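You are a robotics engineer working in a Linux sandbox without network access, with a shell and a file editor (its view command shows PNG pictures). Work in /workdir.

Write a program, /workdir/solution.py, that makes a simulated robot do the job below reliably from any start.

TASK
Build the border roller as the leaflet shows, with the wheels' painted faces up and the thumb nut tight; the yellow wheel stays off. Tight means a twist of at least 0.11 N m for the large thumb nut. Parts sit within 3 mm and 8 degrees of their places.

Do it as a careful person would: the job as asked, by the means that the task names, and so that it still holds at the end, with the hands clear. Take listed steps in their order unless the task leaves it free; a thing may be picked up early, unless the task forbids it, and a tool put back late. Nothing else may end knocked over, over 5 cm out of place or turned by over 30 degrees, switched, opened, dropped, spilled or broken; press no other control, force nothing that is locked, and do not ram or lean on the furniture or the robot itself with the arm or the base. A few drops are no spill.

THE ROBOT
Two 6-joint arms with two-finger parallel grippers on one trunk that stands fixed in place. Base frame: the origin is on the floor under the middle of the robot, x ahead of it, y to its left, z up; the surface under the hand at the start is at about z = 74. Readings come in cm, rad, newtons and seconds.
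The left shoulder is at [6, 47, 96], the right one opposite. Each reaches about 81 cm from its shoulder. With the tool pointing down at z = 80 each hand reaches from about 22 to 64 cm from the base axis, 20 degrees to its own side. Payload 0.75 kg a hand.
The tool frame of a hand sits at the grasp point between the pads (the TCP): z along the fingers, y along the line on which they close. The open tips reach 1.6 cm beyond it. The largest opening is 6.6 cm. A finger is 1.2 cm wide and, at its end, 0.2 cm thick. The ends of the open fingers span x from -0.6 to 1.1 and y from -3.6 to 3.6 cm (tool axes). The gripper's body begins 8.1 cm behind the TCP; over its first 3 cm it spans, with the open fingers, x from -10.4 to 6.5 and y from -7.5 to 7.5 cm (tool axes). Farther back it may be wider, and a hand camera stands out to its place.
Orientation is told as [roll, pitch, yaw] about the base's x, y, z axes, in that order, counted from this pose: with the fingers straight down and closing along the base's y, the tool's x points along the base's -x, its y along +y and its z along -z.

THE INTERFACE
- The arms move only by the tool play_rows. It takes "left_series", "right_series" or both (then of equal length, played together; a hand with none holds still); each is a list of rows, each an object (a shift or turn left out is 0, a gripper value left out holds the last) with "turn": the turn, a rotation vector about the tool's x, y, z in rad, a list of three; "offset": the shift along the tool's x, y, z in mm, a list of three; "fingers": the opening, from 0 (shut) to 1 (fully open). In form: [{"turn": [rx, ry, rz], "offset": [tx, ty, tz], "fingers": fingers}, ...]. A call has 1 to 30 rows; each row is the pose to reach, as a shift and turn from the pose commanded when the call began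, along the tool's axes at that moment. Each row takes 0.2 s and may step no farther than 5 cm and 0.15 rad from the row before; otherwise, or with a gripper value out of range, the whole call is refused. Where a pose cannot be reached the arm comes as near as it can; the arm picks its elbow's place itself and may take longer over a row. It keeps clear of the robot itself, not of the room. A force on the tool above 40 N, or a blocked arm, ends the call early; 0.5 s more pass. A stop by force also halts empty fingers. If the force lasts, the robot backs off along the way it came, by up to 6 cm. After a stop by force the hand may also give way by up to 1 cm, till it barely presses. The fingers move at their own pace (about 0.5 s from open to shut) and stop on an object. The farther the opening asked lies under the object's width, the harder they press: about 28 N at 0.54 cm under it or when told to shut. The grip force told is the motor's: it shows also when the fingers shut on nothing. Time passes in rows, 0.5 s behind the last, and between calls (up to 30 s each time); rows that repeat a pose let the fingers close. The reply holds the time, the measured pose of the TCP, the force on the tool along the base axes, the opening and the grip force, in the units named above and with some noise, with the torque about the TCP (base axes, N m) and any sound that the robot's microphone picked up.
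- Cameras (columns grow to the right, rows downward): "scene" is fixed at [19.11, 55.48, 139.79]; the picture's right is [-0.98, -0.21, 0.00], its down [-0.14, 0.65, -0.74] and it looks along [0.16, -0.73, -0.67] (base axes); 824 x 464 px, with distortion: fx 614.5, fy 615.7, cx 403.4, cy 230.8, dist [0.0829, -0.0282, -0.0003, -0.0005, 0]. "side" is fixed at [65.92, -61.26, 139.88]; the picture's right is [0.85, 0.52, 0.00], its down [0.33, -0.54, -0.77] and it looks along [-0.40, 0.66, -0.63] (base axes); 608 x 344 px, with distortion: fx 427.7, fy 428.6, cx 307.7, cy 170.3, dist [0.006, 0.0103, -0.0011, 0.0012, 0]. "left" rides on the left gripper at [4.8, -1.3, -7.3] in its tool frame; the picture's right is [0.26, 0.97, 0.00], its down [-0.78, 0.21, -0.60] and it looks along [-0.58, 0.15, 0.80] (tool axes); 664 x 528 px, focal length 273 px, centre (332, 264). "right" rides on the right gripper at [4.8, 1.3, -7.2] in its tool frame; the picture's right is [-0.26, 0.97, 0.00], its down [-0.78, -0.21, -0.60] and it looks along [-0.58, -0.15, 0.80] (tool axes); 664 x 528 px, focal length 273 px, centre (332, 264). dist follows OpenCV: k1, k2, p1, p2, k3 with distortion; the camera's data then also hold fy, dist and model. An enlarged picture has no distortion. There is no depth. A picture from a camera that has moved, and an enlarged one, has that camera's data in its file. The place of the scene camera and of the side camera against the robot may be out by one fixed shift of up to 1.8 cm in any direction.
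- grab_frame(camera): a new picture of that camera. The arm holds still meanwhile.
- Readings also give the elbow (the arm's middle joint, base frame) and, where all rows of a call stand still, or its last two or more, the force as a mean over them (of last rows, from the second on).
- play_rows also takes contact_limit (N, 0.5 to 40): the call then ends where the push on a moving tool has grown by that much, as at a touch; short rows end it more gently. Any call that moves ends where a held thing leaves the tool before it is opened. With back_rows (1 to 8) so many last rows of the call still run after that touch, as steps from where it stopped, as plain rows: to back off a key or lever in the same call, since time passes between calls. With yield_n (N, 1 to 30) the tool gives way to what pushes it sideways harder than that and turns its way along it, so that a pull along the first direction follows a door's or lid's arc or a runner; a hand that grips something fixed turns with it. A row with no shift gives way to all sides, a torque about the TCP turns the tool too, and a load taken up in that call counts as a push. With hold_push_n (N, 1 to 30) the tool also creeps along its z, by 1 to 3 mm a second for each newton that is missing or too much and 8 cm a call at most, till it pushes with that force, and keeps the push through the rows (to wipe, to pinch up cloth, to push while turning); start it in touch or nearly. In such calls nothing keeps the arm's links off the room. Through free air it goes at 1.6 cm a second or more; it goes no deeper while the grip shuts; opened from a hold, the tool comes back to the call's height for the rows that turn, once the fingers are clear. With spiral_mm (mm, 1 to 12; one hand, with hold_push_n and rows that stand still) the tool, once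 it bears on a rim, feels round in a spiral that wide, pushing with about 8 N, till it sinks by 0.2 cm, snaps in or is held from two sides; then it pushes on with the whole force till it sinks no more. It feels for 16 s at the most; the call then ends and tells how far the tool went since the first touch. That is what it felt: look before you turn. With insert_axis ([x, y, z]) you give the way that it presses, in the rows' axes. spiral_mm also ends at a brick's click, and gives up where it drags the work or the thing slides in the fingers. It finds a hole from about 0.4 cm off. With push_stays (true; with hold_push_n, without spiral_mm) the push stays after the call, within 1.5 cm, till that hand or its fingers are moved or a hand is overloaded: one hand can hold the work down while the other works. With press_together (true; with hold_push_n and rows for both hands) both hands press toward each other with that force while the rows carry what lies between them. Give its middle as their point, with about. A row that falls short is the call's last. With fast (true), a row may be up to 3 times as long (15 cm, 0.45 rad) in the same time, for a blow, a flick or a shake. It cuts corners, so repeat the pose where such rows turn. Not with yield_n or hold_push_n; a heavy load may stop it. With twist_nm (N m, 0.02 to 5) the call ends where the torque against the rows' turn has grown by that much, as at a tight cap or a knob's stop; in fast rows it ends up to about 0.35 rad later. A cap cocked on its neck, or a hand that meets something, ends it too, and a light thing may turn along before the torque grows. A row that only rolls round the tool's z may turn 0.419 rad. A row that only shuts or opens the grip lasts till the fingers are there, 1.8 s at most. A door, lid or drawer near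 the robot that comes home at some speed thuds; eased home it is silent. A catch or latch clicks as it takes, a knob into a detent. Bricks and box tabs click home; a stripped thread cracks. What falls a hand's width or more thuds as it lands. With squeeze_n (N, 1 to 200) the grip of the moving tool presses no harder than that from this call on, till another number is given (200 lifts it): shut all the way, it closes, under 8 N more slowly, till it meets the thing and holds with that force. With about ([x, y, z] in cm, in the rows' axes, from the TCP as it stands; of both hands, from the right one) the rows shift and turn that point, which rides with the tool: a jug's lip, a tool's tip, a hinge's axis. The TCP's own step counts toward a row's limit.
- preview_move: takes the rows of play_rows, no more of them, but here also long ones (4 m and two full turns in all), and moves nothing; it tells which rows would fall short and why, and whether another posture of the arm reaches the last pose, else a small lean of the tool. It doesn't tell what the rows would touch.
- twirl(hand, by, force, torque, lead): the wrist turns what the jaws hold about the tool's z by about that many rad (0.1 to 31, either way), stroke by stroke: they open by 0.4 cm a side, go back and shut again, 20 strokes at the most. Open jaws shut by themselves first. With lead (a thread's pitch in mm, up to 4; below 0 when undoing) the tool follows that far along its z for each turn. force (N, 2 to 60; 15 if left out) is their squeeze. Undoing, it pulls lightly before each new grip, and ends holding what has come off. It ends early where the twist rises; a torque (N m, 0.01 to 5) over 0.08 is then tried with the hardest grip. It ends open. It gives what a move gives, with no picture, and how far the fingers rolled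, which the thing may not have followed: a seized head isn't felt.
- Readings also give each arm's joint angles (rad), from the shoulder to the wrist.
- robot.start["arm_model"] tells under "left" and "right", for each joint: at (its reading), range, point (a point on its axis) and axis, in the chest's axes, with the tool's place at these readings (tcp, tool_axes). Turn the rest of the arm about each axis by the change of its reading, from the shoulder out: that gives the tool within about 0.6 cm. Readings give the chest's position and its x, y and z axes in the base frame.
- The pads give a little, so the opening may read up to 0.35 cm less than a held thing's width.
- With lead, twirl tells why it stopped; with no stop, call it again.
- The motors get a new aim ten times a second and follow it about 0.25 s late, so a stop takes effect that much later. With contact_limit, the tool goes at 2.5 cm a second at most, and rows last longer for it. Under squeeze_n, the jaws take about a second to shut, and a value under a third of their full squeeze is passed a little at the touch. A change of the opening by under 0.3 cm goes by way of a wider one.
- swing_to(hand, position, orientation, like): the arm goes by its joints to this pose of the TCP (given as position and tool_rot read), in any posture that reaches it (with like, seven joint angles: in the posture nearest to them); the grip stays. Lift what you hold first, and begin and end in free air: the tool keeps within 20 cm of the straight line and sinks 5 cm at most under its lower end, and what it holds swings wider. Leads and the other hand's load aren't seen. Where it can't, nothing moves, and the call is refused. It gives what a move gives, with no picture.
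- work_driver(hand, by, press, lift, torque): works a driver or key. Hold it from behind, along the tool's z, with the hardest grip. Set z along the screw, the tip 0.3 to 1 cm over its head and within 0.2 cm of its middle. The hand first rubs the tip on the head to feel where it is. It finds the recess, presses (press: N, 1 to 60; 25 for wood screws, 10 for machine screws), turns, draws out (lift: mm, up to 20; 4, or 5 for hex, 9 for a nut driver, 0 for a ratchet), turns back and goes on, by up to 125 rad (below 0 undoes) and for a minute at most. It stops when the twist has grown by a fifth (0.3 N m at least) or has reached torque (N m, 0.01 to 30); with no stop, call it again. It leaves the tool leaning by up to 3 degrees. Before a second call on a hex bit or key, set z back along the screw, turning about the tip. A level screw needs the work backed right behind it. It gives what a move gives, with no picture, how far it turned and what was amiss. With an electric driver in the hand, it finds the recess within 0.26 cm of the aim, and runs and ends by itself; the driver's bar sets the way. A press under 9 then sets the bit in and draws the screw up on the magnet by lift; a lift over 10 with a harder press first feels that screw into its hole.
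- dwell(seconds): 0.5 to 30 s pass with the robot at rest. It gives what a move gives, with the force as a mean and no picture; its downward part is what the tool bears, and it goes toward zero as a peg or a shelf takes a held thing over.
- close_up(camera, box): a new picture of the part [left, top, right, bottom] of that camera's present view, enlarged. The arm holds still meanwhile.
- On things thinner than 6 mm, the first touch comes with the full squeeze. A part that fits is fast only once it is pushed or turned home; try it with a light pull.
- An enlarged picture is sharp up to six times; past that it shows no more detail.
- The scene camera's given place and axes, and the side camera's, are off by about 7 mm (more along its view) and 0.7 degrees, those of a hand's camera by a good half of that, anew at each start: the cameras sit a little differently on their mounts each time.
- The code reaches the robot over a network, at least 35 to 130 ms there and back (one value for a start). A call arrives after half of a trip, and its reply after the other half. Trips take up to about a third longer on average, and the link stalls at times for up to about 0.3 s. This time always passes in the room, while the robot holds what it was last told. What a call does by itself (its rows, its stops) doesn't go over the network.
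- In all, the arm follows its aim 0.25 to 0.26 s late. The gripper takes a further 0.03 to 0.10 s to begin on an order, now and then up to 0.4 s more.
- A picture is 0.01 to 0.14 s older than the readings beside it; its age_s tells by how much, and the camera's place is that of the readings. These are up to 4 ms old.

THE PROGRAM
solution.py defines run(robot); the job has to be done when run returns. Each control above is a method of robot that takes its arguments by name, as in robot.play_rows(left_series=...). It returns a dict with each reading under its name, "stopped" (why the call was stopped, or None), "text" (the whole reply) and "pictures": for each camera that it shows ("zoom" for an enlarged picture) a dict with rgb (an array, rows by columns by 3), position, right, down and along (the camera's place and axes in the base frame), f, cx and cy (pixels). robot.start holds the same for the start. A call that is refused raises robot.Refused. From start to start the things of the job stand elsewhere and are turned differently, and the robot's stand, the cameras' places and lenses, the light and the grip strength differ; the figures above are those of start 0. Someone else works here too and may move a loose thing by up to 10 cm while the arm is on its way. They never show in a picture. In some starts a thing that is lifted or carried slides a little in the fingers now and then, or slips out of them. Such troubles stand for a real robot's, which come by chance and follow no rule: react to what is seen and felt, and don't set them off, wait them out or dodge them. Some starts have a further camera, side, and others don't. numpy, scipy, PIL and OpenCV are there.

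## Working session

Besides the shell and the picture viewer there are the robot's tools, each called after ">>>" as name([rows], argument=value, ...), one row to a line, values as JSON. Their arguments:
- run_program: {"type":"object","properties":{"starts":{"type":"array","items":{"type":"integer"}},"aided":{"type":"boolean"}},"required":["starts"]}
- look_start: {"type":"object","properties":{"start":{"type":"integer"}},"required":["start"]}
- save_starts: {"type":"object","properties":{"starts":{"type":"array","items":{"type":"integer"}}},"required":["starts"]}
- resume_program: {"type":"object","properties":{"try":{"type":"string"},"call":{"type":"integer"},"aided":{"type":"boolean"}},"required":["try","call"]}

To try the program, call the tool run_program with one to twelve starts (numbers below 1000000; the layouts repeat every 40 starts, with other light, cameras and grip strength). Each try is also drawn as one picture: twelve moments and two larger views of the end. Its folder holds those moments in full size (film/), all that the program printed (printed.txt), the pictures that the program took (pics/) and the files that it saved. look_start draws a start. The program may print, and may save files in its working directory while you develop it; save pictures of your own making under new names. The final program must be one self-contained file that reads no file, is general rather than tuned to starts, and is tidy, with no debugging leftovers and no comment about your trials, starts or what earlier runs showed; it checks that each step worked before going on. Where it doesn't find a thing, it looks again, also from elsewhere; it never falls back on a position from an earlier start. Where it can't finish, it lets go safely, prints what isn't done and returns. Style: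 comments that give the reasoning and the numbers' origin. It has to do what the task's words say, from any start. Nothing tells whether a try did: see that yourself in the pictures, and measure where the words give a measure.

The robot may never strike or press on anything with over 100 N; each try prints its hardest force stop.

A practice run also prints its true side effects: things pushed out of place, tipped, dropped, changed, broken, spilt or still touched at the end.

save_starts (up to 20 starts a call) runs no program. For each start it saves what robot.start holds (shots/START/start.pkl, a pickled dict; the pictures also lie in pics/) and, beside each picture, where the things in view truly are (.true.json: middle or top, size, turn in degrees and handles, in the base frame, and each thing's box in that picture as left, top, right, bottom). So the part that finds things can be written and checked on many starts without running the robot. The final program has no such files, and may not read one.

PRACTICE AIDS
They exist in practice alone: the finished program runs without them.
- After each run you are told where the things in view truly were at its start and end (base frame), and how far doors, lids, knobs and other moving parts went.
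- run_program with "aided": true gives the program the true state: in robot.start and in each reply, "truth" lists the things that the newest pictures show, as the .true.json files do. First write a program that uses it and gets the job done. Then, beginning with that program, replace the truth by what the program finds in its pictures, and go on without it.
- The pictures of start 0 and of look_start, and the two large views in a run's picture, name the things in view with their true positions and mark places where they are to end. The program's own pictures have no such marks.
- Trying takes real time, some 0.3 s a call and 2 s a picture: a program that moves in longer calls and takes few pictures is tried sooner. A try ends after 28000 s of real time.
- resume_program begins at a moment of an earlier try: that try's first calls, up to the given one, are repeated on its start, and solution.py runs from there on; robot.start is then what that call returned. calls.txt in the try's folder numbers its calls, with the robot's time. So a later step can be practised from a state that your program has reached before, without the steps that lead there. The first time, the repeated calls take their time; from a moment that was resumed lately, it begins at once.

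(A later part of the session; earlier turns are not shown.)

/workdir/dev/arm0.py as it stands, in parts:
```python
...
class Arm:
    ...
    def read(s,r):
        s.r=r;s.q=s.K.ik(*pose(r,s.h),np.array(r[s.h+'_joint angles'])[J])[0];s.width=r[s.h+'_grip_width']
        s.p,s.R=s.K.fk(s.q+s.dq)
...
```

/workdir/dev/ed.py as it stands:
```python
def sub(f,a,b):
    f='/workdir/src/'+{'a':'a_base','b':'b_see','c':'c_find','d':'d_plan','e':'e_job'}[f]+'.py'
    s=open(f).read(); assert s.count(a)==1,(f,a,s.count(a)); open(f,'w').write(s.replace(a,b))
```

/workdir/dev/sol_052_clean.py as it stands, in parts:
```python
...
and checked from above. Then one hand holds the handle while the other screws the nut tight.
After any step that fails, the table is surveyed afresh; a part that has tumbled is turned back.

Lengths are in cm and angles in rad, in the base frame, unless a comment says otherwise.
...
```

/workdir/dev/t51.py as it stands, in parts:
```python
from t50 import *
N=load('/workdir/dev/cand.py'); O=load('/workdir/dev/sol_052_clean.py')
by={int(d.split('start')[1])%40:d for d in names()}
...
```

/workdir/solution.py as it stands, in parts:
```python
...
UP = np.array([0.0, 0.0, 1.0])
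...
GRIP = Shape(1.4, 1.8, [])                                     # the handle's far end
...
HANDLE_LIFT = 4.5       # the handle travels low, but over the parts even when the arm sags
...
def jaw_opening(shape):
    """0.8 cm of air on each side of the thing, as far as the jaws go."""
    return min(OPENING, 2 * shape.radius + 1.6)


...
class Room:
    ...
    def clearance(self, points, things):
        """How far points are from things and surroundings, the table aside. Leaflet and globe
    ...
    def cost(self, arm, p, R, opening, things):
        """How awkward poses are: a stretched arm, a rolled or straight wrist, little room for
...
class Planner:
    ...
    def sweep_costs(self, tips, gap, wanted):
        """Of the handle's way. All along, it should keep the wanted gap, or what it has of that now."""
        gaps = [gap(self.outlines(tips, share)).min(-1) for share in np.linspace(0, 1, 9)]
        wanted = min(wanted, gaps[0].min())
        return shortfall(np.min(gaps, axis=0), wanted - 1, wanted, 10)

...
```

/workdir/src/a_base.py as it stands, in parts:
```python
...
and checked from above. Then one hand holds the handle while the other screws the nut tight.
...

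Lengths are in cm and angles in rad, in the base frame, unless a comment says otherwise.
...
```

>>> resume_program(try="052_start381", call=190)

```text
start 381: the program ran to its end; ended at 1085 s after 422 calls; force stops 0; side effects: none; picture: runs/055_start381/film.png
truly, at the start (base frame, cm): roller handle middle [38.0, 2.3, 79.1], turned -170.0 degrees; black spacer middle [50.7, -16.9, 74.4], turned -17.0 degrees; blue wave wheel middle [53.9, 24.6, 74.8], turned 102.0 degrees; black spacer middle [41.6, -5.2, 74.4], turned -47.0 degrees; green tree wheel middle [57.7, 7.5, 74.8], turned 172.0 degrees; black spacer middle [40.7, -9.3, 74.4], turned 89.0 degrees; red hill wheel middle [32.8, 13.4, 74.8], turned -6.0 degrees; large thumb nut middle [40.4, 19.0, 74.7], turned -129.0 degrees; blue globe segment middle [32.4, -25.3, 79.9], turned -90.0 degrees; red globe segment middle [40.6, -25.3, 79.9], turned -90.0 degrees; green globe segment middle [48.8, -25.3, 79.9], turned -90.0 degrees; drying board middle [44.7, -25.0, 74.9], turned -90.0 degrees; yellow road wheel middle [55.7, -2.0, 74.8], turned -129.0 degrees; purple globe segment middle [57.0, -25.3, 79.9], turned -90.0 degrees; model hut middle [48.8, 52.8, 75.3], turned 180.0 degrees; globe pillar middle [48.2, -35.5, 84.0], turned 180.0 degrees
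truly, at the end (base frame, cm): roller handle middle [34.5, 5.3, 79.1], turned 42.0 degrees; black spacer middle [28.6, 0.0, 81.0], turned -129.0 degrees; blue wave wheel middle [28.6, -0.1, 77.4], turned 30.0 degrees; black spacer middle [28.6, -0.1, 78.6], turned -109.0 degrees; green tree wheel middle [28.6, -0.1, 79.8], turned -144.0 degrees; black spacer middle [28.6, -0.1, 76.2], turned 45.0 degrees; red hill wheel middle [28.6, -0.1, 82.2], turned 13.0 degrees; large thumb nut middle [28.6, 0.0, 83.8], turned -85.0 degrees; blue globe segment middle [32.4, -25.3, 79.9], turned -90.0 degrees; red globe segment middle [40.6, -25.3, 79.9], turned -90.0 degrees; south cap middle [34.7, -38.0, 79.3], turned -90.0 degrees; green globe segment middle [48.8, -25.3, 79.9], turned -90.0 degrees; globe pillar middle [48.2, -35.5, 84.0], turned 180.0 degrees; drying board middle [44.7, -25.0, 74.9], turned -90.0 degrees; weighted globe foot middle [44.7, -50.0, 75.7], turned -90.0 degrees; purple globe segment middle [57.0, -25.3, 79.9], turned -90.0 degrees
Looking again: the left arm did not arrive (stopped in row 6 (left hand): the held thing left the tool; the commanded pose is now the measured one).
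The roller is built and its nut is tight.
```

```bash
cd /workdir; d=$(ls -d runs/*_start381 | tail -1); grep "SHIFT\|TIP\|SETBACK\|TROUBLE\|PICK\|examined\|STOPPED\|FAR\|TWIST\|closing" $d/dev.txt | cut -c1-150 | head -50; cat dev/plans_cmp.txt
```

```text
[453]   examined blue [65.2  4.4] -> (array([66.18,  4.49]), 'flipped', np.float64(0.0))
[453] SHIFT to [50. 16.] 15.0 cost 24
[453] PICK green [58.95  7.74] left -30.0 30.0
[494]   closing [ 0.79 -0.02 -0.  ]
[509] TIP to [34.  22.   2.7] -120.0 [ 0.63  0.   -0.78] cost 12
[509] PICK blue [66.18  4.49] left -30.0 51.0
[533]   closing [ 0.57 -0.38  0.26]
[553]   examined blue [34. 22.] -> (array([35.2 , 21.37]), 'on edge', np.float64(60.0))
[553] TIP to [34.   22.    1.22] 15.0 [ 0.63  0.   -0.78] cost 3
[553] PICK blue [35.2  21.37] left -120.0 51.0
[567]   closing [-0.17 -0.31  0.31]
[570] STOPPED stopped in row 6 (left hand): the held thing left the tool; the commanded pose is now the measured one [35.3  21.75 88.98] 0.0 [0.3, -0.
[570] SETBACK the left arm did not arrive (stopped in row 6 (left hand): the held thing left the tool; the commanded pose is now the measured one)
[668]   examined blue [31.66 17.96] -> (array([31.7 , 17.95]), 'upright', np.float64(0.0))
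[668] PICK blue [31.7  17.95] left -45.0 0.0
[679]   closing [-0.32  0.34  0.04]
[705] PICK spacer [42.89 -4.96] right 60.0 10.0
[718]   closing [ 0.03 -0.61 -1.36]
[744] PICK green [50.26 15.85] left -30.0 0.0
[756]   closing [ 0.68 -0.34  1.11]
[782] PICK spacer [ 51.95 -16.42] right 90.0 -10.0
[800]   closing [-0.03  0.55  0.19]
[828] PICK red [34.02 12.68] left -15.0 0.0
[840]   closing [ 1.32 -0.47  0.34]
[864] PICK nut [41.47 19.1 ] left -45.0 0.0
[874]   closing [ 1.03 -0.46  0.06]
[906]   closing [ 0.52 -0.58  0.08]
[1068]   TWIST 0.26 [0.0, 0.0, 0.15, 0.25, 0.26, 0.39]
35 OLD ha:sh:l40[30,-2,-105] sp:th:r0 bl:th:l15 sp:th:r0 gr:th:r0 sp:th:r0 re:th:l20 nu:th:r-10
   NEW ha:sh:l50[30,-2,-120] sp:th:r0 bl:th:l15 sp:th:r0 gr:th:r0 sp:th:r0 re:th:l20 nu:th:r-10 True
9 SAME ha:sh:l15[34,0,-120] sp:th:l0 bl:th:l0 sp:th:l0 gr:th:r-28 sp:th:l20 re:th:l10 nu:th:l0 True
11 SAME ha:sh:l15[34,0,-120] sp:th:l0 bl:th:l0 sp:th:l0 gr:th:r25 sp:th:l0 re:th:l0 nu:th:l25 True
15 SAME ha:sh:l-0[34,0,30] sp:th:l0 bl:th:l15 sp:th:l0 gr:th:r15 sp:th:l15 re:th:l25 nu:th:r-0 True
21 SAME ha:sh:l15[30,4,90] ha:sh:l0[30,0,120] sp:th:r0 bl:th:l0 sp:th:r10 gr:th:l30 sp:th:r-10 re:th:l0 nu:th:l0 True
37 SAME ha:sh:l10[34,0,-120] sp:th:l0 bl:th:l0 sp:th:l0 gr:th:r10 sp:th:l20 re:th:l10 nu:th:l0 True
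3 SAME ha:sh:l0[32,0,-105] sp:th:l0 bl:th:l0 sp:th:r-10 gr:th:r10 sp:th:r-10 re:th:l-0 nu:th:l10 True
14 SAME ha:sh:r40[30,0,75] sp:th:r0 bl:th:l20 sp:th:l-10 gr:th:r0 sp:th:l15 re:th:l0 nu:th:l0 True
25 SAME ha:sh:l25[30,0,75] sp:th:l0 bl:th:l35 sp:th:l10 gr:th:l25 sp:th:r-10 re:th:l0 nu:th:l10 True
5 SAME ha:sh:l0[34,2,0] sp:th:l0 bl:th:l0 sp:th:l20 gr:th:r-10 sp:th:r15 re:th:l15 nu:th:l15 True
31 SAME ha:sh:l10[34,0,0] sp:th:r0 bl:th:l-10 sp:th:r15 gr:th:l0 sp:sh:l40 sp:th:l0 re:th:l0 nu:th:l20 True
36 OLD ha:sh:l0[26,2,45] sp:th:r0 bl:th:l15 sp:th:r20 gr:th:r0 sp:th:l30 re:th:l0 nu:sh:r40 nu:th:r0
   NEW ha:sh:l0[26,2,45] sp:th:r0 bl:th:l15 sp:th:r20 gr:th:r0 sp:th:l30 re:th:l0 nu:sh:r45 nu:th:r0 True
30 SAME ha:sh:l15[26,-2,105] sp:th:r10 bl:th:l0 sp:th:r15 gr:th:r0 sp:th:r-28 re:th:l-10 nu:th:l15 True
0 SAME ha:sh:r0[26,-4,120] sp:th:r-10 bl:th:l-10 sp:th:r10 gr:th:r0 sp:th:r-20 re:th:l0 nu:th:l25 True
1 SAME ha:sh:l10[28,2,90] sp:th:l0 bl:th:l-10 sp:th:l0 gr:th:r0 sp:th:l15 re:th:l0 nu:th:r20 True
2 SAME ha:sh:r0[26,0,-45] sp:th:l0 bl:th:l10 sp:th:r0 gr:th:r-10 sp:th:l-0 re:th:l0 nu:th:l0 True
4 SAME ha:sh:r10[30,0,75] sp:th:r0 bl:th:l0 sp:th:l0 gr:th:r-0 sp:th:l15 re:th:r20 nu:th:r0 True
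6 SAME sp:th:r0 bl:th:r15 sp:th:r0 gr:th:r0 sp:th:r15 re:th:l0 nu:th:r0 True
7 SAME ha:sh:r0[30,2,120] sp:th:l0 bl:th:r15 sp:th:r-10 gr:th:r-0 sp:th:r25 re:th:l15 nu:th:r-0 True
8 SAME ha:sh:r-0[24,2,30] sp:th:l-10 bl:th:l10 sp:th:r0 gr:th:r0 sp:th:r-10 re:th:l0 nu:th:l10 True
10 SAME ha:sh:r10[30,-2,75] sp:th:r0 bl:th:l15 sp:th:l15 gr:th:r-0 sp:th:r20 re:th:l0 nu:th:r0 True
12 SAME ha:sh:l0[28,2,105] sp:th:l0 bl:th:l10 sp:th:l0 gr:th:r0 sp:th:r-10 re:th:l0 nu:th:l0 True
13 SAME ha:sh:l0[26,2,-30] sp:th:l0 bl:th:l10 sp:th:l0 gr:th:r0 sp:th:r-10 re:th:l20 nu:th:l0 True
16 SAME ha:sh:l30[30,0,60] sp:th:r0 bl:th:l20 sp:th:r0 gr:th:r0 sp:th:l15 re:th:l0 nu:th:r-10 True
17 SAME ha:sh:l0[24,4,120] sp:th:l-10 bl:th:l0 sp:th:l0 gr:th:r0 sp:th:l-10 re:th:l0 nu:th:r0 True
18 SAME ha:sh:r0[26,0,90] sp:th:r0 bl:th:r15 sp:th:r-10 gr:th:l0 sp:th:r20 re:th:l0 nu:th:l0 True
19 SAME ha:sh:l10[26,0,75] sp:th:r0 bl:th:l25 sp:th:l-10 gr:th:r0 sp:th:l10 re:th:l-0 nu:th:l0 True
20 SAME ha:sh:r10[24,2,-75] sp:th:l-10 bl:th:l15 sp:th:l0 gr:th:r0 sp:th:r0 re:th:l0 nu:th:l0 True
22 SAME ha:sh:r-10[26,-2,105] sp:th:l0 bl:th:r20 sp:th:l0 gr:th:r-0 sp:th:l15 re:th:l-10 nu:th:l0 True
23 SAME ha:sh:l10[34,0,15] sp:th:l0 bl:th:l0 sp:th:l0 gr:th:l15 sp:th:r10 re:th:l-0 nu:th:r-10 True
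24 SAME ha:sh:l0[26,4,75] sp:th:l0 bl:th:l0 sp:th:l-10 gr:th:r0 sp:th:l15 re:th:l0 nu:th:r0 True
26 SAME ha:sh:l10[30,2,-105] sp:th:l0 bl:th:l15 sp:th:l0 gr:th:r0 sp:th:r15 re:th:l0 nu:th:r0 True
27 SAME ha:sh:l0[26,2,-30] sp:th:r-0 bl:th:r0 sp:th:l10 gr:th:r0 sp:th:l20 re:th:l-10 nu:th:r30 True
28 SAME ha:sh:l0[26,0,120] sp:th:l0 bl:th:l0 sp:th:l0 gr:th:r-0 sp:th:l10 re:th:l0 nu:th:l0 True
29 SAME ha:sh:l10[26,2,60] sp:th:l0 bl:th:l0 sp:th:r-10 gr:th:l0 sp:th:l30 re:th:r0 nu:th:l20 True
32 SAME ha:sh:l0[26,0,90] sp:th:l0 bl:th:l15 sp:th:l10 gr:th:r-10 sp:th:r-10 re:th:l0 nu:th:l-28 True
33 SAME ha:sh:l0[30,2,0] sp:th:r0 bl:th:l10 sp:th:r-0 gr:th:r-10 sp:sh:r35 sp:th:r0 re:th:l0 nu:th:r10 True
34 SAME ha:sh:r15[26,0,90] sp:th:r0 bl:th:l10 sp:th:l10 gr:th:r0 sp:th:l-10 re:th:l0 nu:th:l0 True
38 SAME ha:sh:l0[24,2,15] sp:th:r-10 bl:th:r0 sp:th:r0 gr:th:r-10 sp:th:l10 re:th:l0 nu:th:l15 True
39 SAME ha:sh:l10[26,0,90] sp:th:l0 bl:th:l0 sp:th:l0 gr:th:r0 sp:th:r25 re:th:l20 nu:th:l0 True
```

```bash
cd /workdir/dev; python3 - <<'EOF'
import sys; sys.path.insert(0,'/workdir/dev')
from ed import sub
s=open('/workdir/src/a_base.py').read()
old='After any step that fails, the table is surveyed afresh; a part that has tumbled is turned back.\n'
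if old in s:
    sub('a',old,'After any step that fails, the table is surveyed afresh: a part that has tumbled is turned back,\nand what keeps the hand from a part is moved aside.\n')
EOF
cd ..; dev/final.sh; awk 'length>120 {print FILENAME": "FNR": "length}' solution.py; grep -n "DEV\|say(\|pickle\|open(" solution.py; diff dev/sol_052_clean.py solution.py | grep -c '^[<>]'; sed -n '/^def hold_place/,/^    def route_costs/p' solution.py; sed -n '/^    def relays/,/^    def overhead/p' solution.py
```

```text
solution.py: 1128: 121
solution.py: 1148: 126
207
def hold_place(tips, ways, R):
    """Of the TCP that holds the handle's far end with these tool axes."""
    return at(tips, GRIP.height) + HOLD_AT * heading(ways) + grip_offset(GRIP, R)


def hold_poses(tips, ways):
    """The poses in which a hand can hold the handle's far end, leaning away from the axle."""
    ways = np.asarray(ways)[..., None]
    R = attitude(ways + np.pi * (HOLD_LEANS > 0), HOLD_LEANS)
    return hold_place(tips[..., None, :], ways, R), R


class Planner:
    """Knows where the things are, and weighs the ways of building."""

    def __init__(self, arms):
        self.arms = arms
        self.parts, self.handle, self.room = [], None, None    # parts: those lying on the table
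        self.built = 0                                         # how much of ORDER is on the axle

    def others(self, *without):
        return [thing for thing in self.parts + [self.handle] if thing not in without]

    def other_arm(self, arm):
        return self.arms[arm is self.arms[0]]

    def spots(self, radius, things):
        """Points 2 cm apart where a thing of that radius has room on the mat."""
        points = GRID[::10, ::10].reshape(-1, 3)
        return points[self.room.free(points, things) > radius]

    def look_costs(self, arm, tips):
        """Of looking straight down on the axle, by yaw."""
        R = ATTITUDES[0]
        return self.room.cost(arm, tips[..., None, :] - R @ view_offset(arm), R, 0, [])

    def reach_costs(self, arm, tips):
        """Of working on the axle's tip with the tool upright."""
        grips = self.room.grips(arm, NUT, tips, [], ATTITUDES[:1])[..., 0, :]
        return np.maximum(self.look_costs(arm, tips), grips).min(-1)

    def hold_costs(self, arm, tips, ways):
        """Of holding the handle, by lean, while the other arm works at the axle."""
        p, R = hold_poses(tips, ways)
        costs = self.room.cost(arm, p, R, jaw_opening(GRIP), [part for part in self.parts if part.kind not in ORDER])
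        wrist, tips = p - WRIST * R[..., 2], tips[..., None, :]
        gaps = line_distance(tips, wrist, arm.shoulder), line_distance(wrist, tips, self.other_arm(arm).shoulder)
        return costs + shortfall(np.minimum(*gaps), ARMS_APART, ARMS_APART + 4, 0.2)

    def screw_costs(self, tips, ways):
        """Of tightening the nut with the left and with the right arm."""
        return np.array([self.reach_costs(arm, tips) + self.hold_costs(self.other_arm(arm), tips, ways).min(-1)
                         for arm in self.arms])

    def pick_costs(self, arm, part, things):
        """By lean, and by yaw from the part's heading. On its edge, it keeps that heading only
        if it is gripped squarely."""
        aslant = (part.lie == "on edge") & (np.abs(np.sin(2 * YAWS)) > 0.1)
        R = attitude(part.way + YAWS, LEANS[:, None])
        return self.room.grips(arm, part.shape, part.p, things, R) + LEAN_COST + LAST_RESORT * aslant

    def crowding(self, part, tips):
        """What the stack adds to the cost of picking the part when the axle stands at `tips`."""
        costs = np.min([self.pick_costs(arm, part, self.others(part, self.handle)) for arm in self.arms], axis=0)
        best = np.unravel_index(np.argsort(costs, axis=None)[:80], costs.shape)
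        R = rot(part.way * UP) @ ATTITUDES[best]
        p = part.p + grip_offset(part.shape, R)
        body, fingers = (stack_gap(placed(points, p, R), tips[:, None, None]).min(-1)
                         for points in (BODY, finger_points(jaw_opening(part.shape))))
        return (costs[best] + shortfall(body, *BODY_GAP) + shortfall(fingers, *FINGER_GAP)).min(-1) - costs.min()

    def route_costs(self, arm, part, tops):
    def relays(self, part, away_from=None):
        """For each arm, the best way to set the part down where it can be taken to the axle,
        or else be turned over."""
        things, spots = self.others(part), at(self.landings(part, 1.5), part.shape.height)
        if away_from:
            spots = spots[np.linalg.norm(spots - away_from.p, axis=1) > HAND_ROOM + 1]
        if part.lie == "upright":
            routes = [self.route_costs(arm, part, spots) for arm in self.arms]
            onward = np.min([(picks.min(-1) + puts.min(-1)).min(-1) for picks, puts in routes], axis=0)[:, None]
        elif part.lie == "on edge":
            onward = self.laying_costs(part, spots)
        else:
            onward = 2 * self.laying_costs(part, spots).min(1, keepdims=True)    # there are two steps to come
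        onward = onward + np.zeros_like(YAWS) + CARRY_COST + 0.05 * np.linalg.norm(spots - part.p, axis=1)[:, None]
        # The part's new heading is the yaw of the put less that of the pick against its old one.
        steps = np.arange(len(YAWS))
        onward = onward[:, (steps - steps[:, None] + len(YAWS) // 2) % len(YAWS)]
        for arm in self.arms:
            picks, puts = self.pick_costs(arm, part, things), self.room.grips(arm, part.shape, spots, things)
            costs = onward[:, None] + picks[:, :, None] + puts[:, :, None]
            spot, lean, pick, put = cheapest(costs)
            yield Carry(costs.min(), "shift", part, arm, attitude(part.way + YAWS[pick], LEANS[lean]),
                        ATTITUDES[lean, put], spots[spot])

    def overhead(self, point):
```

```bash
cd /workdir; awk 'length>120 {print FILENAME": "FNR": "length}' solution.py; grep -n "HANDLE_LIFT" src/d_plan.py; grep -n "totals = costs" src/d_plan.py; wc -l solution.py; cat dev/final.sh
```

```text
solution.py: 1128: 121
solution.py: 1148: 126
9:HANDLE_LIFT = 4.5       # the handle travels low, but over the parts even when the arm sags
412:        costs = costs + self.sweep_costs(tips, lambda line: room.clearance(line + HANDLE_LIFT * UP, []), GRIP.radius + 3)
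331:                totals = costs.min() + puts + np.roll(onward, back * len(YAWS) // 2, axis=1)
420:            totals = costs[..., None, None] + picks + puts
432:            totals = costs[..., None] + sum(room.cost(arm, *poses, jaw_opening(GRIP), self.parts) for poses in (starts, ends))
1738 solution.py
#!/bin/bash
# final.sh : clean build
cd /workdir; cat src/[a-e]_*.py | grep -v '#DEV' > solution.py; python3 -c "import ast;ast.parse(open('solution.py').read())"; python3 -m pyflakes solution.py 2>/dev/null
```

```bash
cd /workdir; cat src/d_plan.py
```

```text
# ---------------------------------------------------------------- room to move

ARM_LENGTH = 60.6       # shoulder to wrist, from the arm model
REACH = 59.3            # the elbow is never quite straight
EASY_REACH = 55.5       # beyond this the elbow grows hard to set finely
TRAVEL_HEIGHT = 13.5    # of the fingertips: over the axle (10.3) and the globe segments (10.9)
HANDLE_LIFT = 4.5       # the handle travels low, but over the parts even when the arm sags
YAWS = np.radians(np.arange(-180, 180, 15))
LEANS = np.radians([0, 10, 15, 20, 25, 30, 35, 40, 45, 50, -10, -20, -28])
ATTITUDES = attitude(YAWS, LEANS[:, None])

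# The underside of the gripper's body, from the task's figures, then the hand camera and the wrist.
BODY = np.array([(x, y, -8.1) for x in np.linspace(-10.4, 6.5, 8) for y in np.linspace(-7.5, 7.5, 7)
                 if x > -6 or abs(y) < 3]
                + [(x, y, -6.6) for x in (3.5, 6.3) for y in (-2.8, 0, 2.8)]
                + [(x, 0, -13) for x in (-10.4, 6.5)]
                + [(x, y, -19) for x, y in ((5, 0), (-5, 0), (0, 5), (0, -5))])
# The least and the wanted room, and the weight of its lack.
BODY_GAP, FINGER_GAP, PLATFORM_GAP = (0.3, 2.5, 2), (-0.2, 1.0, 10), (-1.0, 1.1, 30)
IMPOSSIBLE = 1000.0


def shortfall(gap, least, wanted, weight):
    """The cost of having less room than wanted."""
    return weight * np.maximum(wanted - gap, 0) ** 2 + IMPOSSIBLE * (gap < least)


def stack_gap(points, tip):
    """From points to the stack under the axle's tip. A touch would topple it, so it counts
    as 1 cm wider than its wheels."""
    offset = points - tip
    return np.maximum(np.hypot(offset[..., 0], offset[..., 1]) - WHEEL.radius - 1, offset[..., 2])


def platform_gap(points):
    """From points to the robot's platform. Below 4 cm its front recedes, as preview_move shows."""
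    x, height = points[..., 0], points[..., 2] - TABLE
    return np.maximum(x - PLATFORM[0] + 0.4 * np.maximum(4 - height, 0), height - PLATFORM[1])


def above(p, height):
    """The point that much above p. Next to the platform the first 3 cm slant out from under it."""
    return p + (min(1, height / 3) * max(0, PLATFORM[0] + 3.5 - p[0]), 0, height)


def placed(points, p, R):
    """Points of the tool, at its poses p and R."""
    return p[..., None, :] + points @ np.swapaxes(R, -1, -2)


def wrist_bend(wrist, R):
    """The least angle between forearm and tool as the wrist rises from there (counted from the
    shoulder). Upper arm and forearm are equally long. Straight or bent upwards, the wrist would whirl."""
    out = heading(np.arctan2(wrist[..., 1], wrist[..., 0]))
    forearm = (np.arctan2(wrist[..., 2], (wrist * out).sum(-1))
               + np.arcsin(np.minimum(1, np.linalg.norm(wrist, axis=-1) / ARM_LENGTH)))
    tool = np.arctan2((R[..., 2] * out).sum(-1), -R[..., 2, 2])
    return np.hypot(forearm - tool, np.cross(out, R[..., 2])[..., 2]) * (forearm > tool)


def finger_points(opening):
    """The outer edges of the fingers, which widen from their tips to the body. The slopes
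    are those at which preview_move lets them near the platform."""
    return np.array([(x, side * (opening / 2 + 0.3 + 0.4 * back), FINGER_TIP - back) for back in (0, 1.6, 3.5, 5.5, 7.5)
                     for x in (-0.6 - 0.36 * back, 1.1 + 0.26 * back) for side in (-1, 1)])


def jaw_opening(shape):
    """0.8 cm of air on each side of the thing, as far as the jaws go."""
    return min(OPENING, 2 * shape.radius + 1.6)


def grip_offset(shape, R):
    """From the middle of a thing's top face to the TCP that grips it with these tool axes.
    The tips' lowest corner stays clear of what the thing stands on. A round thing would be
    squeezed out at a pad's edge."""
    sine, cosine = np.abs(R[..., 2, 0]), -R[..., 2, 2]
    crossing = shape.tips + 0.6 * sine + shape.bite
    along = shape.bite / cosine - FINGER_TIP
    return (crossing - shape.height)[..., None] * UP + along[..., None] * R[..., 2] - PAD_MIDDLE * R[..., 0]


class Room:
    """What stands round the work, as far as the hands can meet it."""

    def __init__(self, plan, things):
        self.first_plan = plan
        self.failed = []    # arm, place and tool axes of the steps that went wrong
        x, y = GRID[:, 0, 0], GRID[0, :, 1]
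        places = np.vstack([(thing.p, thing.end) for thing in things])
        # The leaflet's white foot is not surely told from the mat, so it is taken to begin
        # right behind the farthest thing. The drying board is the wood to the right.
        self.leaflet = places[:, 0].max() + 4
        wood = (hue_distance(plan, BOARD) < 0.3).sum(0) * CELL > 15
        right_end = places[:, 1].min()
        self.board = min(right_end - 3, 1 + max(y[wood & (y < right_end)], default=right_end))
        mat = (hue_distance(plan, GREY) < 0.15) & (plan.mean(2) > 0.6)
        self.left = y[mat[(x > places[:, 0].min()) & (x < self.leaflet)].mean(0) > 0.6].max()
        self.near = max(PLATFORM[0], x[mat[:, (y > self.board) & (y < self.left)].mean(1) > 0.6].min())

    def widen(self, things):
        """Where a thing has since been pushed or has rolled, there is room."""
        for thing in things:
            self.leaflet = max(self.leaflet, thing.p[0] + thing.shape.radius + 1)
            self.board = min(self.board, thing.p[1] - thing.shape.radius - 1)

    def is_new(self, kind, point, things):
        """Whether a spot of that kind's colour is neither a known thing nor, off the mat, part
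        of what has stood there all along."""
        spots = stands_out(kind, self.first_plan, ground_of(self.first_plan))
        there = spots[np.linalg.norm(GRID - point, axis=-1) < SHAPES[kind].radius].mean() > 0.15
        return (self.clearance(point + UP, []) > -3 and (self.free(point, []) > 0 or not there)
                and all(line_distance(point, thing.p, thing.end) > thing.shape.radius + 0.5 for thing in things))

    def clearance(self, points, things):
        """How far points are from things and surroundings, the table aside. Leaflet and globe
        segments lean away by 36 and 13 degrees."""
        x, y, height = points[..., 0], points[..., 1], points[..., 2] - TABLE
        gaps = [(self.leaflet - x) * 0.81 + height * 0.59,
                np.maximum(y - self.board + 0.23 * height, height - 11.5),
                platform_gap(points)]
        for thing in things:
            away = line_distance(points, thing.p, thing.end)
            if thing.kind == "handle":
                gaps += [np.maximum(away - GRIP.radius, height - GRIP.height), stack_gap(points, thing.p)]
            else:
                gaps.append(np.maximum(away - thing.shape.radius, height - thing.shape.height))
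        return np.min(gaps, axis=0)

    def free(self, points, things):
        """How far points on the table are from the things and from the mat's edge."""
        x, y = points[..., 0], points[..., 1]
        gaps = [x - self.near, self.leaflet - x, y - self.board, self.left - y]
        for thing in things:
            radius = WHEEL.radius if thing.kind == "handle" else thing.shape.radius
            gaps.append(line_distance(points, thing.p, thing.end) - radius)
        return np.min(gaps, axis=0)

    def cost(self, arm, p, R, opening, things):
        """How awkward poses are: a stretched arm, a rolled or straight wrist, little room for
        the hand, or a failure there before. It includes rising from there to the travel height."""
        wrist = p - WRIST * R[..., 2] - arm.shoulder
        raised = wrist + (TABLE + TRAVEL_HEIGHT + FINGER_TIP - p[..., 2:]) * UP
        stretch = np.maximum(np.linalg.norm(wrist, axis=-1), np.linalg.norm(raised, axis=-1))
        roll = np.abs(arm.roll(p, R))
        body = placed(BODY, p, R)
        body_gap = np.minimum(self.clearance(body, things), body[..., 2] - TABLE + 0.5).min(-1)
        finger_gap = self.clearance(placed(finger_points(opening), p, R), things).min(-1)
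        # The robot keeps room for wide open jaws by its own readings, which are up to 1 cm out.
        kept_gap = platform_gap(placed(finger_points(OPENING + 3), p, R)).min(-1)
        # The trace of one set of axes in the other is over 2.9 where they differ by under 18 degrees.
        failures = sum((np.linalg.norm(p - failed_p, axis=-1) < 3) & ((R * failed_R).sum((-1, -2)) > 2.9)
                       for failed_arm, failed_p, failed_R in self.failed if failed_arm is arm)
        return (shortfall(REACH - stretch, 0, REACH - EASY_REACH, 1) + 0.3 * roll ** 2 + IMPOSSIBLE * (roll > 2.85)
                + shortfall(wrist_bend(wrist, R), 0, 0.3, 300) + shortfall(body_gap, *BODY_GAP)
                + shortfall(finger_gap, *FINGER_GAP) + shortfall(kept_gap, *PLATFORM_GAP) + 8 * failures)

    def grips(self, arm, shape, tops, things, R=ATTITUDES):
        """The cost of gripping a shape whose top is at `tops`, by lean and yaw."""
        if tops.ndim > 1:
            return np.array([self.grips(arm, shape, top, things, R) for top in tops])
        return self.cost(arm, tops + grip_offset(shape, R), R, jaw_opening(shape), things)


# ---------------------------------------------------------------- choosing what to do

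ORDER = ["spacer", "blue", "spacer", "green", "spacer", "red", "nut"]    # from the leaflet

TURNS = np.radians(np.arange(-120, 121, 15))    # of the handle as it is moved, in the steps of YAWS
HOLD_AT = 14.5          # how far from the axle the second hand holds the handle
HOLD_LEANS = np.radians([20, 28, 36, -20, -28])
ARMS_APART = 19.0       # the gripper's body spans 10.4 to one side and 7.5 to the others
HAND_ROOM = 12.0        # a part farther off is not under the leaning hand's camera

# In the units of Room.cost: leaning the tool, each extra carry, and what is done only for want of another way.
LEAN_COST = (np.degrees(LEANS[:, None]) / 10) ** 2
CARRY_COST = 12.0
LAST_RESORT = 100.0

# The hand leans from -40 to about 58 degrees before it meets the table, so a part is turned over
# in two steps, by way of its edge. These are the leans before and after a step. To stand, the
# part needs a right angle; from its edge it settles flat if 25 degrees are left.
RIGHT_ANGLES = np.radians([(-39, 51), (-32, 58), (51, -39)])
LAYINGS = np.vstack([RIGHT_ANGLES, np.radians([(-24, 51), (-12, 53), (26, -39)])])

# What is done with a thing ("thread", "shift", "tip" or "slide"), by which arm, the tool axes at
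# the start and at the end, and where on the table it goes.
Carry = namedtuple("Carry", "cost how thing arm pick_R put_R spot", defaults=[None])


def stack_height(count):
    return HEAD.height + sum(SHAPES[kind].height for kind in ORDER[:count])


def cheapest(costs):
    return np.unravel_index(np.argmin(costs), costs.shape)


def view_offset(arm):
    """Where the axle's tip lies in the tool's frame when the camera looks straight down on
    it: well clear of a wheel in the fingers, and 2.5 cm beyond their tips."""
    return np.array([4.3, -1.2 * arm.sign, FINGER_TIP + 2.5])


def hold_place(tips, ways, R):
    """Of the TCP that holds the handle's far end with these tool axes."""
    return at(tips, GRIP.height) + HOLD_AT * heading(ways) + grip_offset(GRIP, R)


def hold_poses(tips, ways):
    """The poses in which a hand can hold the handle's far end, leaning away from the axle."""
    ways = np.asarray(ways)[..., None]
    R = attitude(ways + np.pi * (HOLD_LEANS > 0), HOLD_LEANS)
    return hold_place(tips[..., None, :], ways, R), R


class Planner:
    """Knows where the things are, and weighs the ways of building."""

    def __init__(self, arms):
        self.arms = arms
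        self.parts, self.handle, self.room = [], None, None    # parts: those lying on the table
        self.built = 0                                         # how much of ORDER is on the axle

    def others(self, *without):
        return [thing for thing in self.parts + [self.handle] if thing not in without]

    def other_arm(self, arm):
        return self.arms[arm is self.arms[0]]

    def spots(self, radius, things):
        """Points 2 cm apart where a thing of that radius has room on the mat."""
        points = GRID[::10, ::10].reshape(-1, 3)
        return points[self.room.free(points, things) > radius]

    def look_costs(self, arm, tips):
        """Of looking straight down on the axle, by yaw."""
        R = ATTITUDES[0]
        return self.room.cost(arm, tips[..., None, :] - R @ view_offset(arm), R, 0, [])

    def reach_costs(self, arm, tips):
        """Of working on the axle's tip with the tool upright."""
        grips = self.room.grips(arm, NUT, tips, [], ATTITUDES[:1])[..., 0, :]
        return np.maximum(self.look_costs(arm, tips), grips).min(-1)

    def hold_costs(self, arm, tips, ways):
        """Of holding the handle, by lean, while the other arm works at the axle."""
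        p, R = hold_poses(tips, ways)
        costs = self.room.cost(arm, p, R, jaw_opening(GRIP), [part for part in self.parts if part.kind not in ORDER])
        wrist, tips = p - WRIST * R[..., 2], tips[..., None, :]
        gaps = line_distance(tips, wrist, arm.shoulder), line_distance(wrist, tips, self.other_arm(arm).shoulder)
        return costs + shortfall(np.minimum(*gaps), ARMS_APART, ARMS_APART + 4, 0.2)

    def screw_costs(self, tips, ways):
        """Of tightening the nut with the left and with the right arm."""
        return np.array([self.reach_costs(arm, tips) + self.hold_costs(self.other_arm(arm), tips, ways).min(-1)
                         for arm in self.arms])

    def pick_costs(self, arm, part, things):
        """By lean, and by yaw from the part's heading. On its edge, it keeps that heading only
        if it is gripped squarely."""
        aslant = (part.lie == "on edge") & (np.abs(np.sin(2 * YAWS)) > 0.1)
        R = attitude(part.way + YAWS, LEANS[:, None])
        return self.room.grips(arm, part.shape, part.p, things, R) + LEAN_COST + LAST_RESORT * aslant

    def crowding(self, part, tips):
        """What the stack adds to the cost of picking the part when the axle stands at `tips`."""
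        costs = np.min([self.pick_costs(arm, part, self.others(part, self.handle)) for arm in self.arms], axis=0)
        best = np.unravel_index(np.argsort(costs, axis=None)[:80], costs.shape)
        R = rot(part.way * UP) @ ATTITUDES[best]
        p = part.p + grip_offset(part.shape, R)
        body, fingers = (stack_gap(placed(points, p, R), tips[:, None, None]).min(-1)
                         for points in (BODY, finger_points(jaw_opening(part.shape))))
        return (costs[best] + shortfall(body, *BODY_GAP) + shortfall(fingers, *FINGER_GAP)).min(-1) - costs.min()

    def route_costs(self, arm, part, tops):
        """Of picking the part at `tops`, and of putting it on the axle, each by lean and yaw.
        The part has to stay level, so the lean is the same for both."""
        picks = self.room.grips(arm, part.shape, tops, self.others(part))
        seat = at(self.handle.p, stack_height(self.built + 1))
        puts = self.room.grips(arm, part.shape, seat, self.others(part, self.handle))
        return picks + LEAN_COST, np.maximum(puts, self.look_costs(arm, self.handle.p)) + LEAN_COST

    def direct(self, arm, part):
        picks, puts = self.route_costs(arm, part, part.p)
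        costs = picks.min(1) + puts.min(1)
        lean = costs.argmin()
        pick, put = picks[lean].argmin(), puts[lean].argmin()
        return Carry(costs[lean], "thread", part, arm, ATTITUDES[lean, pick], ATTITUDES[lean, put])

    def landings(self, part, room):
        """The spots nearest the handle that leave that much room round the part."""
        spots = self.spots(part.shape.radius + room, self.others(part))
        return spots[np.argsort(np.linalg.norm(spots - self.handle.p, axis=1))[:120]]

    def releases(self, arm, part, spots, things, before, after):
        """A part that has been tipped from one lean to the other is let go with itself, or else
        the fingers, just off the table. Returns its middle by spot, and the cost by spot and yaw."""
        flat, opening = SHAPES[part.kind], jaw_opening(part.shape)
        R, puts = attitude(0.0, before), attitude(YAWS, after)
        to_tcp = puts @ R.T @ (grip_offset(part.shape, R) + part.shape.height / 2 * UP)
        left = np.pi / 2 - abs(after - before)
        depth = flat.radius if part.lie == "flipped" else flat.radius * np.sin(left) + flat.height / 2 * np.cos(left)
        middles = at(spots, 0.1 + max(depth, -placed(finger_points(opening), to_tcp, puts)[..., 2].min()))
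        return middles, 10 * left + self.room.cost(arm, middles[:, None] + to_tcp, puts, opening, things)

    def laying_costs(self, part, spots):
        """Of laying the part down if it stood on its edge at the spots, by the heading of its top face."""
        edge, things, costs = Thing(part.kind, part.p, lie="on edge"), self.others(part), []
        for arm in self.arms:
            for before, after in LAYINGS:
                R = attitude(YAWS + np.pi * (after < before), before)
                costs.append(self.room.grips(arm, edge.shape, at(spots, edge.shape.height), things, R)
                             + self.releases(arm, edge, spots, things, before, after)[1].min())
        return np.min(costs, axis=0)

    def tippings(self, part):
        """Ways to tip a part about the line on which the jaws close: onto its edge, where it
        can be laid down from, or from its edge with the top face up."""
        things, spots, flipped = self.others(part), self.landings(part, 3), part.lie == "flipped"
        onward = self.laying_costs(part, spots) if flipped else np.zeros((1, len(YAWS)))
        onward = onward + 0.05 * np.linalg.norm(spots - self.handle.p, axis=1)[:, None]
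        for arm in self.arms:
            for before, after in RIGHT_ANGLES if flipped else LAYINGS:
                back = after < before
                picks = attitude(YAWS if flipped else [part.way + np.pi * back], before)
                costs = self.room.grips(arm, part.shape, part.p, things, picks)
                middles, puts = self.releases(arm, part, spots, things, before, after)
                totals = costs.min() + puts + np.roll(onward, back * len(YAWS) // 2, axis=1)
                spot, yaw = cheapest(totals)
                yield Carry(totals.min(), "tip", part, arm, picks[costs.argmin()], attitude(YAWS[yaw], after),
                            middles[spot])

    def relays(self, part, away_from=None):
        """For each arm, the best way to set the part down where it can be taken to the axle,
        or else be turned over."""
        things, spots = self.others(part), at(self.landings(part, 1.5), part.shape.height)
        if away_from:
            spots = spots[np.linalg.norm(spots - away_from.p, axis=1) > HAND_ROOM + 1]
        if part.lie == "upright":
            routes = [self.route_costs(arm, part, spots) for arm in self.arms]
            onward = np.min([(picks.min(-1) + puts.min(-1)).min(-1) for picks, puts in routes], axis=0)[:, None]
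        elif part.lie == "on edge":
            onward = self.laying_costs(part, spots)
        else:
            onward = 2 * self.laying_costs(part, spots).min(1, keepdims=True)    # there are two steps to come
        onward = onward + np.zeros_like(YAWS) + CARRY_COST + 0.05 * np.linalg.norm(spots - part.p, axis=1)[:, None]
        # The part's new heading is the yaw of the put less that of the pick against its old one.
        steps = np.arange(len(YAWS))
        onward = onward[:, (steps - steps[:, None] + len(YAWS) // 2) % len(YAWS)]
        for arm in self.arms:
            picks, puts = self.pick_costs(arm, part, things), self.room.grips(arm, part.shape, spots, things)
            costs = onward[:, None] + picks[:, :, None] + puts[:, :, None]
            spot, lean, pick, put = cheapest(costs)
            yield Carry(costs.min(), "shift", part, arm, attitude(part.way + YAWS[pick], LEANS[lean]),
                        ATTITUDES[lean, put], spots[spot])

    def overhead(self, point):
        """How a hand camera gets to look down on the point, the fingertips over the travel height.
        The point has to lie 10 degrees ahead of the fingers' direction. So the fingers lean back
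        for a look straight down, and only what is too far off for that is seen at a slant."""
        height, slants = TRAVEL_HEIGHT + 10, np.maximum(LEANS + np.radians(10), 0)[:, None]
        cameras = at(point, height) - height * np.tan(slants)[..., None] * heading(YAWS)
        places = [cameras - ATTITUDES @ arm.mount_p for arm in self.arms]
        costs = 100 * slants + [self.room.cost(arm, p, ATTITUDES, OPENING, []) for arm, p in zip(self.arms, places)]
        side, lean, yaw = cheapest(costs)
        return costs.min(), self.arms[side], places[side][lean, yaw], ATTITUDES[lean, yaw]

    def next_carry(self):
        parts = [part for part in self.parts if part.kind == ORDER[self.built]]
        tumbled = [part for part in parts if part.lie != "upright"]
        if tumbled:
            parts = tumbled[:1]
            options = [] if parts[0].lie == "askew" else list(self.tippings(*parts))
        else:
            options = [self.direct(arm, part) for part in parts for arm in self.arms]
        if all(option.cost >= CARRY_COST for option in options):
            options += [option for part in parts for option in self.relays(part)]
        if all(option.cost >= IMPOSSIBLE for option in options):    # another part may have to make way
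            options += [option for part in parts for other in self.others(part)
                        if other.kind in ORDER and flat_distance(other.p, part.p) < HAND_ROOM
                        for option in self.relays(other, away_from=part)]
        return min(options, key=lambda option: option.cost)

    def site_costs(self, tips):
        """Of building on with the handle moved, by the axle's place and by turn. It is best
        where both arms reach the axle from above and one can hold the far end."""
        costs = shortfall(tips[:, 0] - PLATFORM[0], 0, 8, 1)    # room for the open fingers at the lowest wheel
        costs += sum(self.crowding(part, tips) for part in self.parts if part.kind in ORDER)
        # About half of the parts need a relay for each arm that does not reach the axle.
        for arm in self.arms:
            costs += (len(ORDER) - self.built) / 2 * np.minimum(self.reach_costs(arm, tips), CARRY_COST)
        return costs[:, None] + self.screw_costs(tips[:, None], self.handle.way + TURNS).min(0)

    def outlines(self, tips, share):
        """The handle's middle line at that share of its way, by the axle's place, turn and station."""
        heads = at(self.handle.p + share * (tips - self.handle.p), HEAD.height)
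        lengths = np.linspace(0, HANDLE_LENGTH - GRIP.radius, 9)[:, None]
        return heads[:, None, None] + lengths * heading(self.handle.way + share * TURNS)[:, None]

    def sweep_costs(self, tips, gap, wanted):
        """Of the handle's way. All along, it should keep the wanted gap, or what it has of that now."""
        gaps = [gap(self.outlines(tips, share)).min(-1) for share in np.linspace(0, 1, 9)]
        wanted = min(wanted, gaps[0].min())
        return shortfall(np.min(gaps, axis=0), wanted - 1, wanted, 10)

    def lifts(self, tips, costs):
        """For each arm, the best way to carry the handle by its axle."""
        handle, room = self.handle, self.room
        costs = costs + self.sweep_costs(tips, lambda line: room.clearance(line + HANDLE_LIFT * UP, []), GRIP.radius + 3)
        # Its weight makes the handle pivot between the pads and trail its far end, unless
        # the jaws close along it, to within about 30 degrees.
        askew = 200 * np.maximum(np.abs(np.cos(YAWS - handle.way)) - 0.35, 0) ** 2
        for arm in self.arms:
            picks = room.grips(arm, AXLE, handle.p, []) + LEAN_COST + askew
            puts = room.grips(arm, AXLE, tips, [])
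            puts = np.stack([np.roll(puts, len(TURNS) // 2 - step, -1) for step in range(len(TURNS))], 1)
            totals = costs[..., None, None] + picks + puts
            tip, turn, lean, yaw = cheapest(totals)
            R = ATTITUDES[lean, yaw]
            yield Carry(totals.min(), "shift", handle, arm, R, rot(TURNS[turn] * UP) @ R, tips[tip])

    def slides(self, tips, costs):
        """For each arm, the best way to slide the work over the mat by the handle's far end."""
        handle, room = self.handle, self.room
        costs = costs + 5 * self.sweep_costs(tips, lambda line: room.free(line, self.parts), HEAD.radius + 1.5)
        costs += LAST_RESORT + 0.5 * np.linalg.norm(tips - handle.p, axis=1)[:, None] + 10 * TURNS ** 2
        starts, ends = hold_poses(handle.p, handle.way), hold_poses(tips[:, None], handle.way + TURNS)
        for arm in self.arms:
            totals = costs[..., None] + sum(room.cost(arm, *poses, jaw_opening(GRIP), self.parts) for poses in (starts, ends))
            tip, turn, lean = cheapest(totals)
            yield Carry(totals.min(), "slide", handle, arm, starts[1][lean], ends[1][turn, lean], tips[tip])

    def handle_carry(self):
        """How to get the handle to a better place, or None if it may stay."""
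        spots = self.spots(HEAD.radius + 1, self.parts)
        near = [np.linalg.norm(spots - at(arm.shoulder, 0), axis=1) for arm in self.arms]
        tips = np.vstack([self.handle.p, at(spots[np.argsort(np.max(near, axis=0))[:160]], AXLE.height)])
        costs = self.site_costs(tips)
        stay = costs[0, len(TURNS) // 2]
        costs += shortfall(self.room.free(self.outlines(tips, 1), self.parts).min(-1) - HEAD.radius, 0.5, 2, 3)
        costs += CARRY_COST + 0.05 * np.linalg.norm(tips - self.handle.p, axis=1)[:, None] + TURNS ** 2
        options = list(self.slides(tips, costs))
        if stack_height(self.built) < AXLE.tips:
            options += self.lifts(tips, costs)
        best = min(options, key=lambda option: option.cost)
        self.stay = stay #DEV
        return best if best.cost < min(stay, IMPOSSIBLE) else None
```

```bash
cd /workdir/dev; python3 - <<'E'
from ed import sub
sub('d', """        costs = costs + self.sweep_costs(tips, lambda line: room.clearance(line + HANDLE_LIFT * UP, []), GRIP.radius + 3)
""", """        lift = HANDLE_LIFT * UP
        costs = costs + self.sweep_costs(tips, lambda line: room.clearance(line + lift, []), GRIP.radius + 3)
""")
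sub('d', """            totals = costs[..., None] + sum(room.cost(arm, *poses, jaw_opening(GRIP), self.parts) for poses in (starts, ends))
""", """            holds = sum(room.cost(arm, *poses, jaw_opening(GRIP), self.parts) for poses in (starts, ends))
            totals = costs[..., None] + holds
""")
E
cd /workdir; dev/final.sh; awk 'length>120 {print FILENAME": "FNR": "length}' solution.py; cp solution.py dev/sol_056_clean.py; cp -r src dev/src_056; grep -n "DEV\|truth\|open(" solution.py
```

```text
(no output)
```

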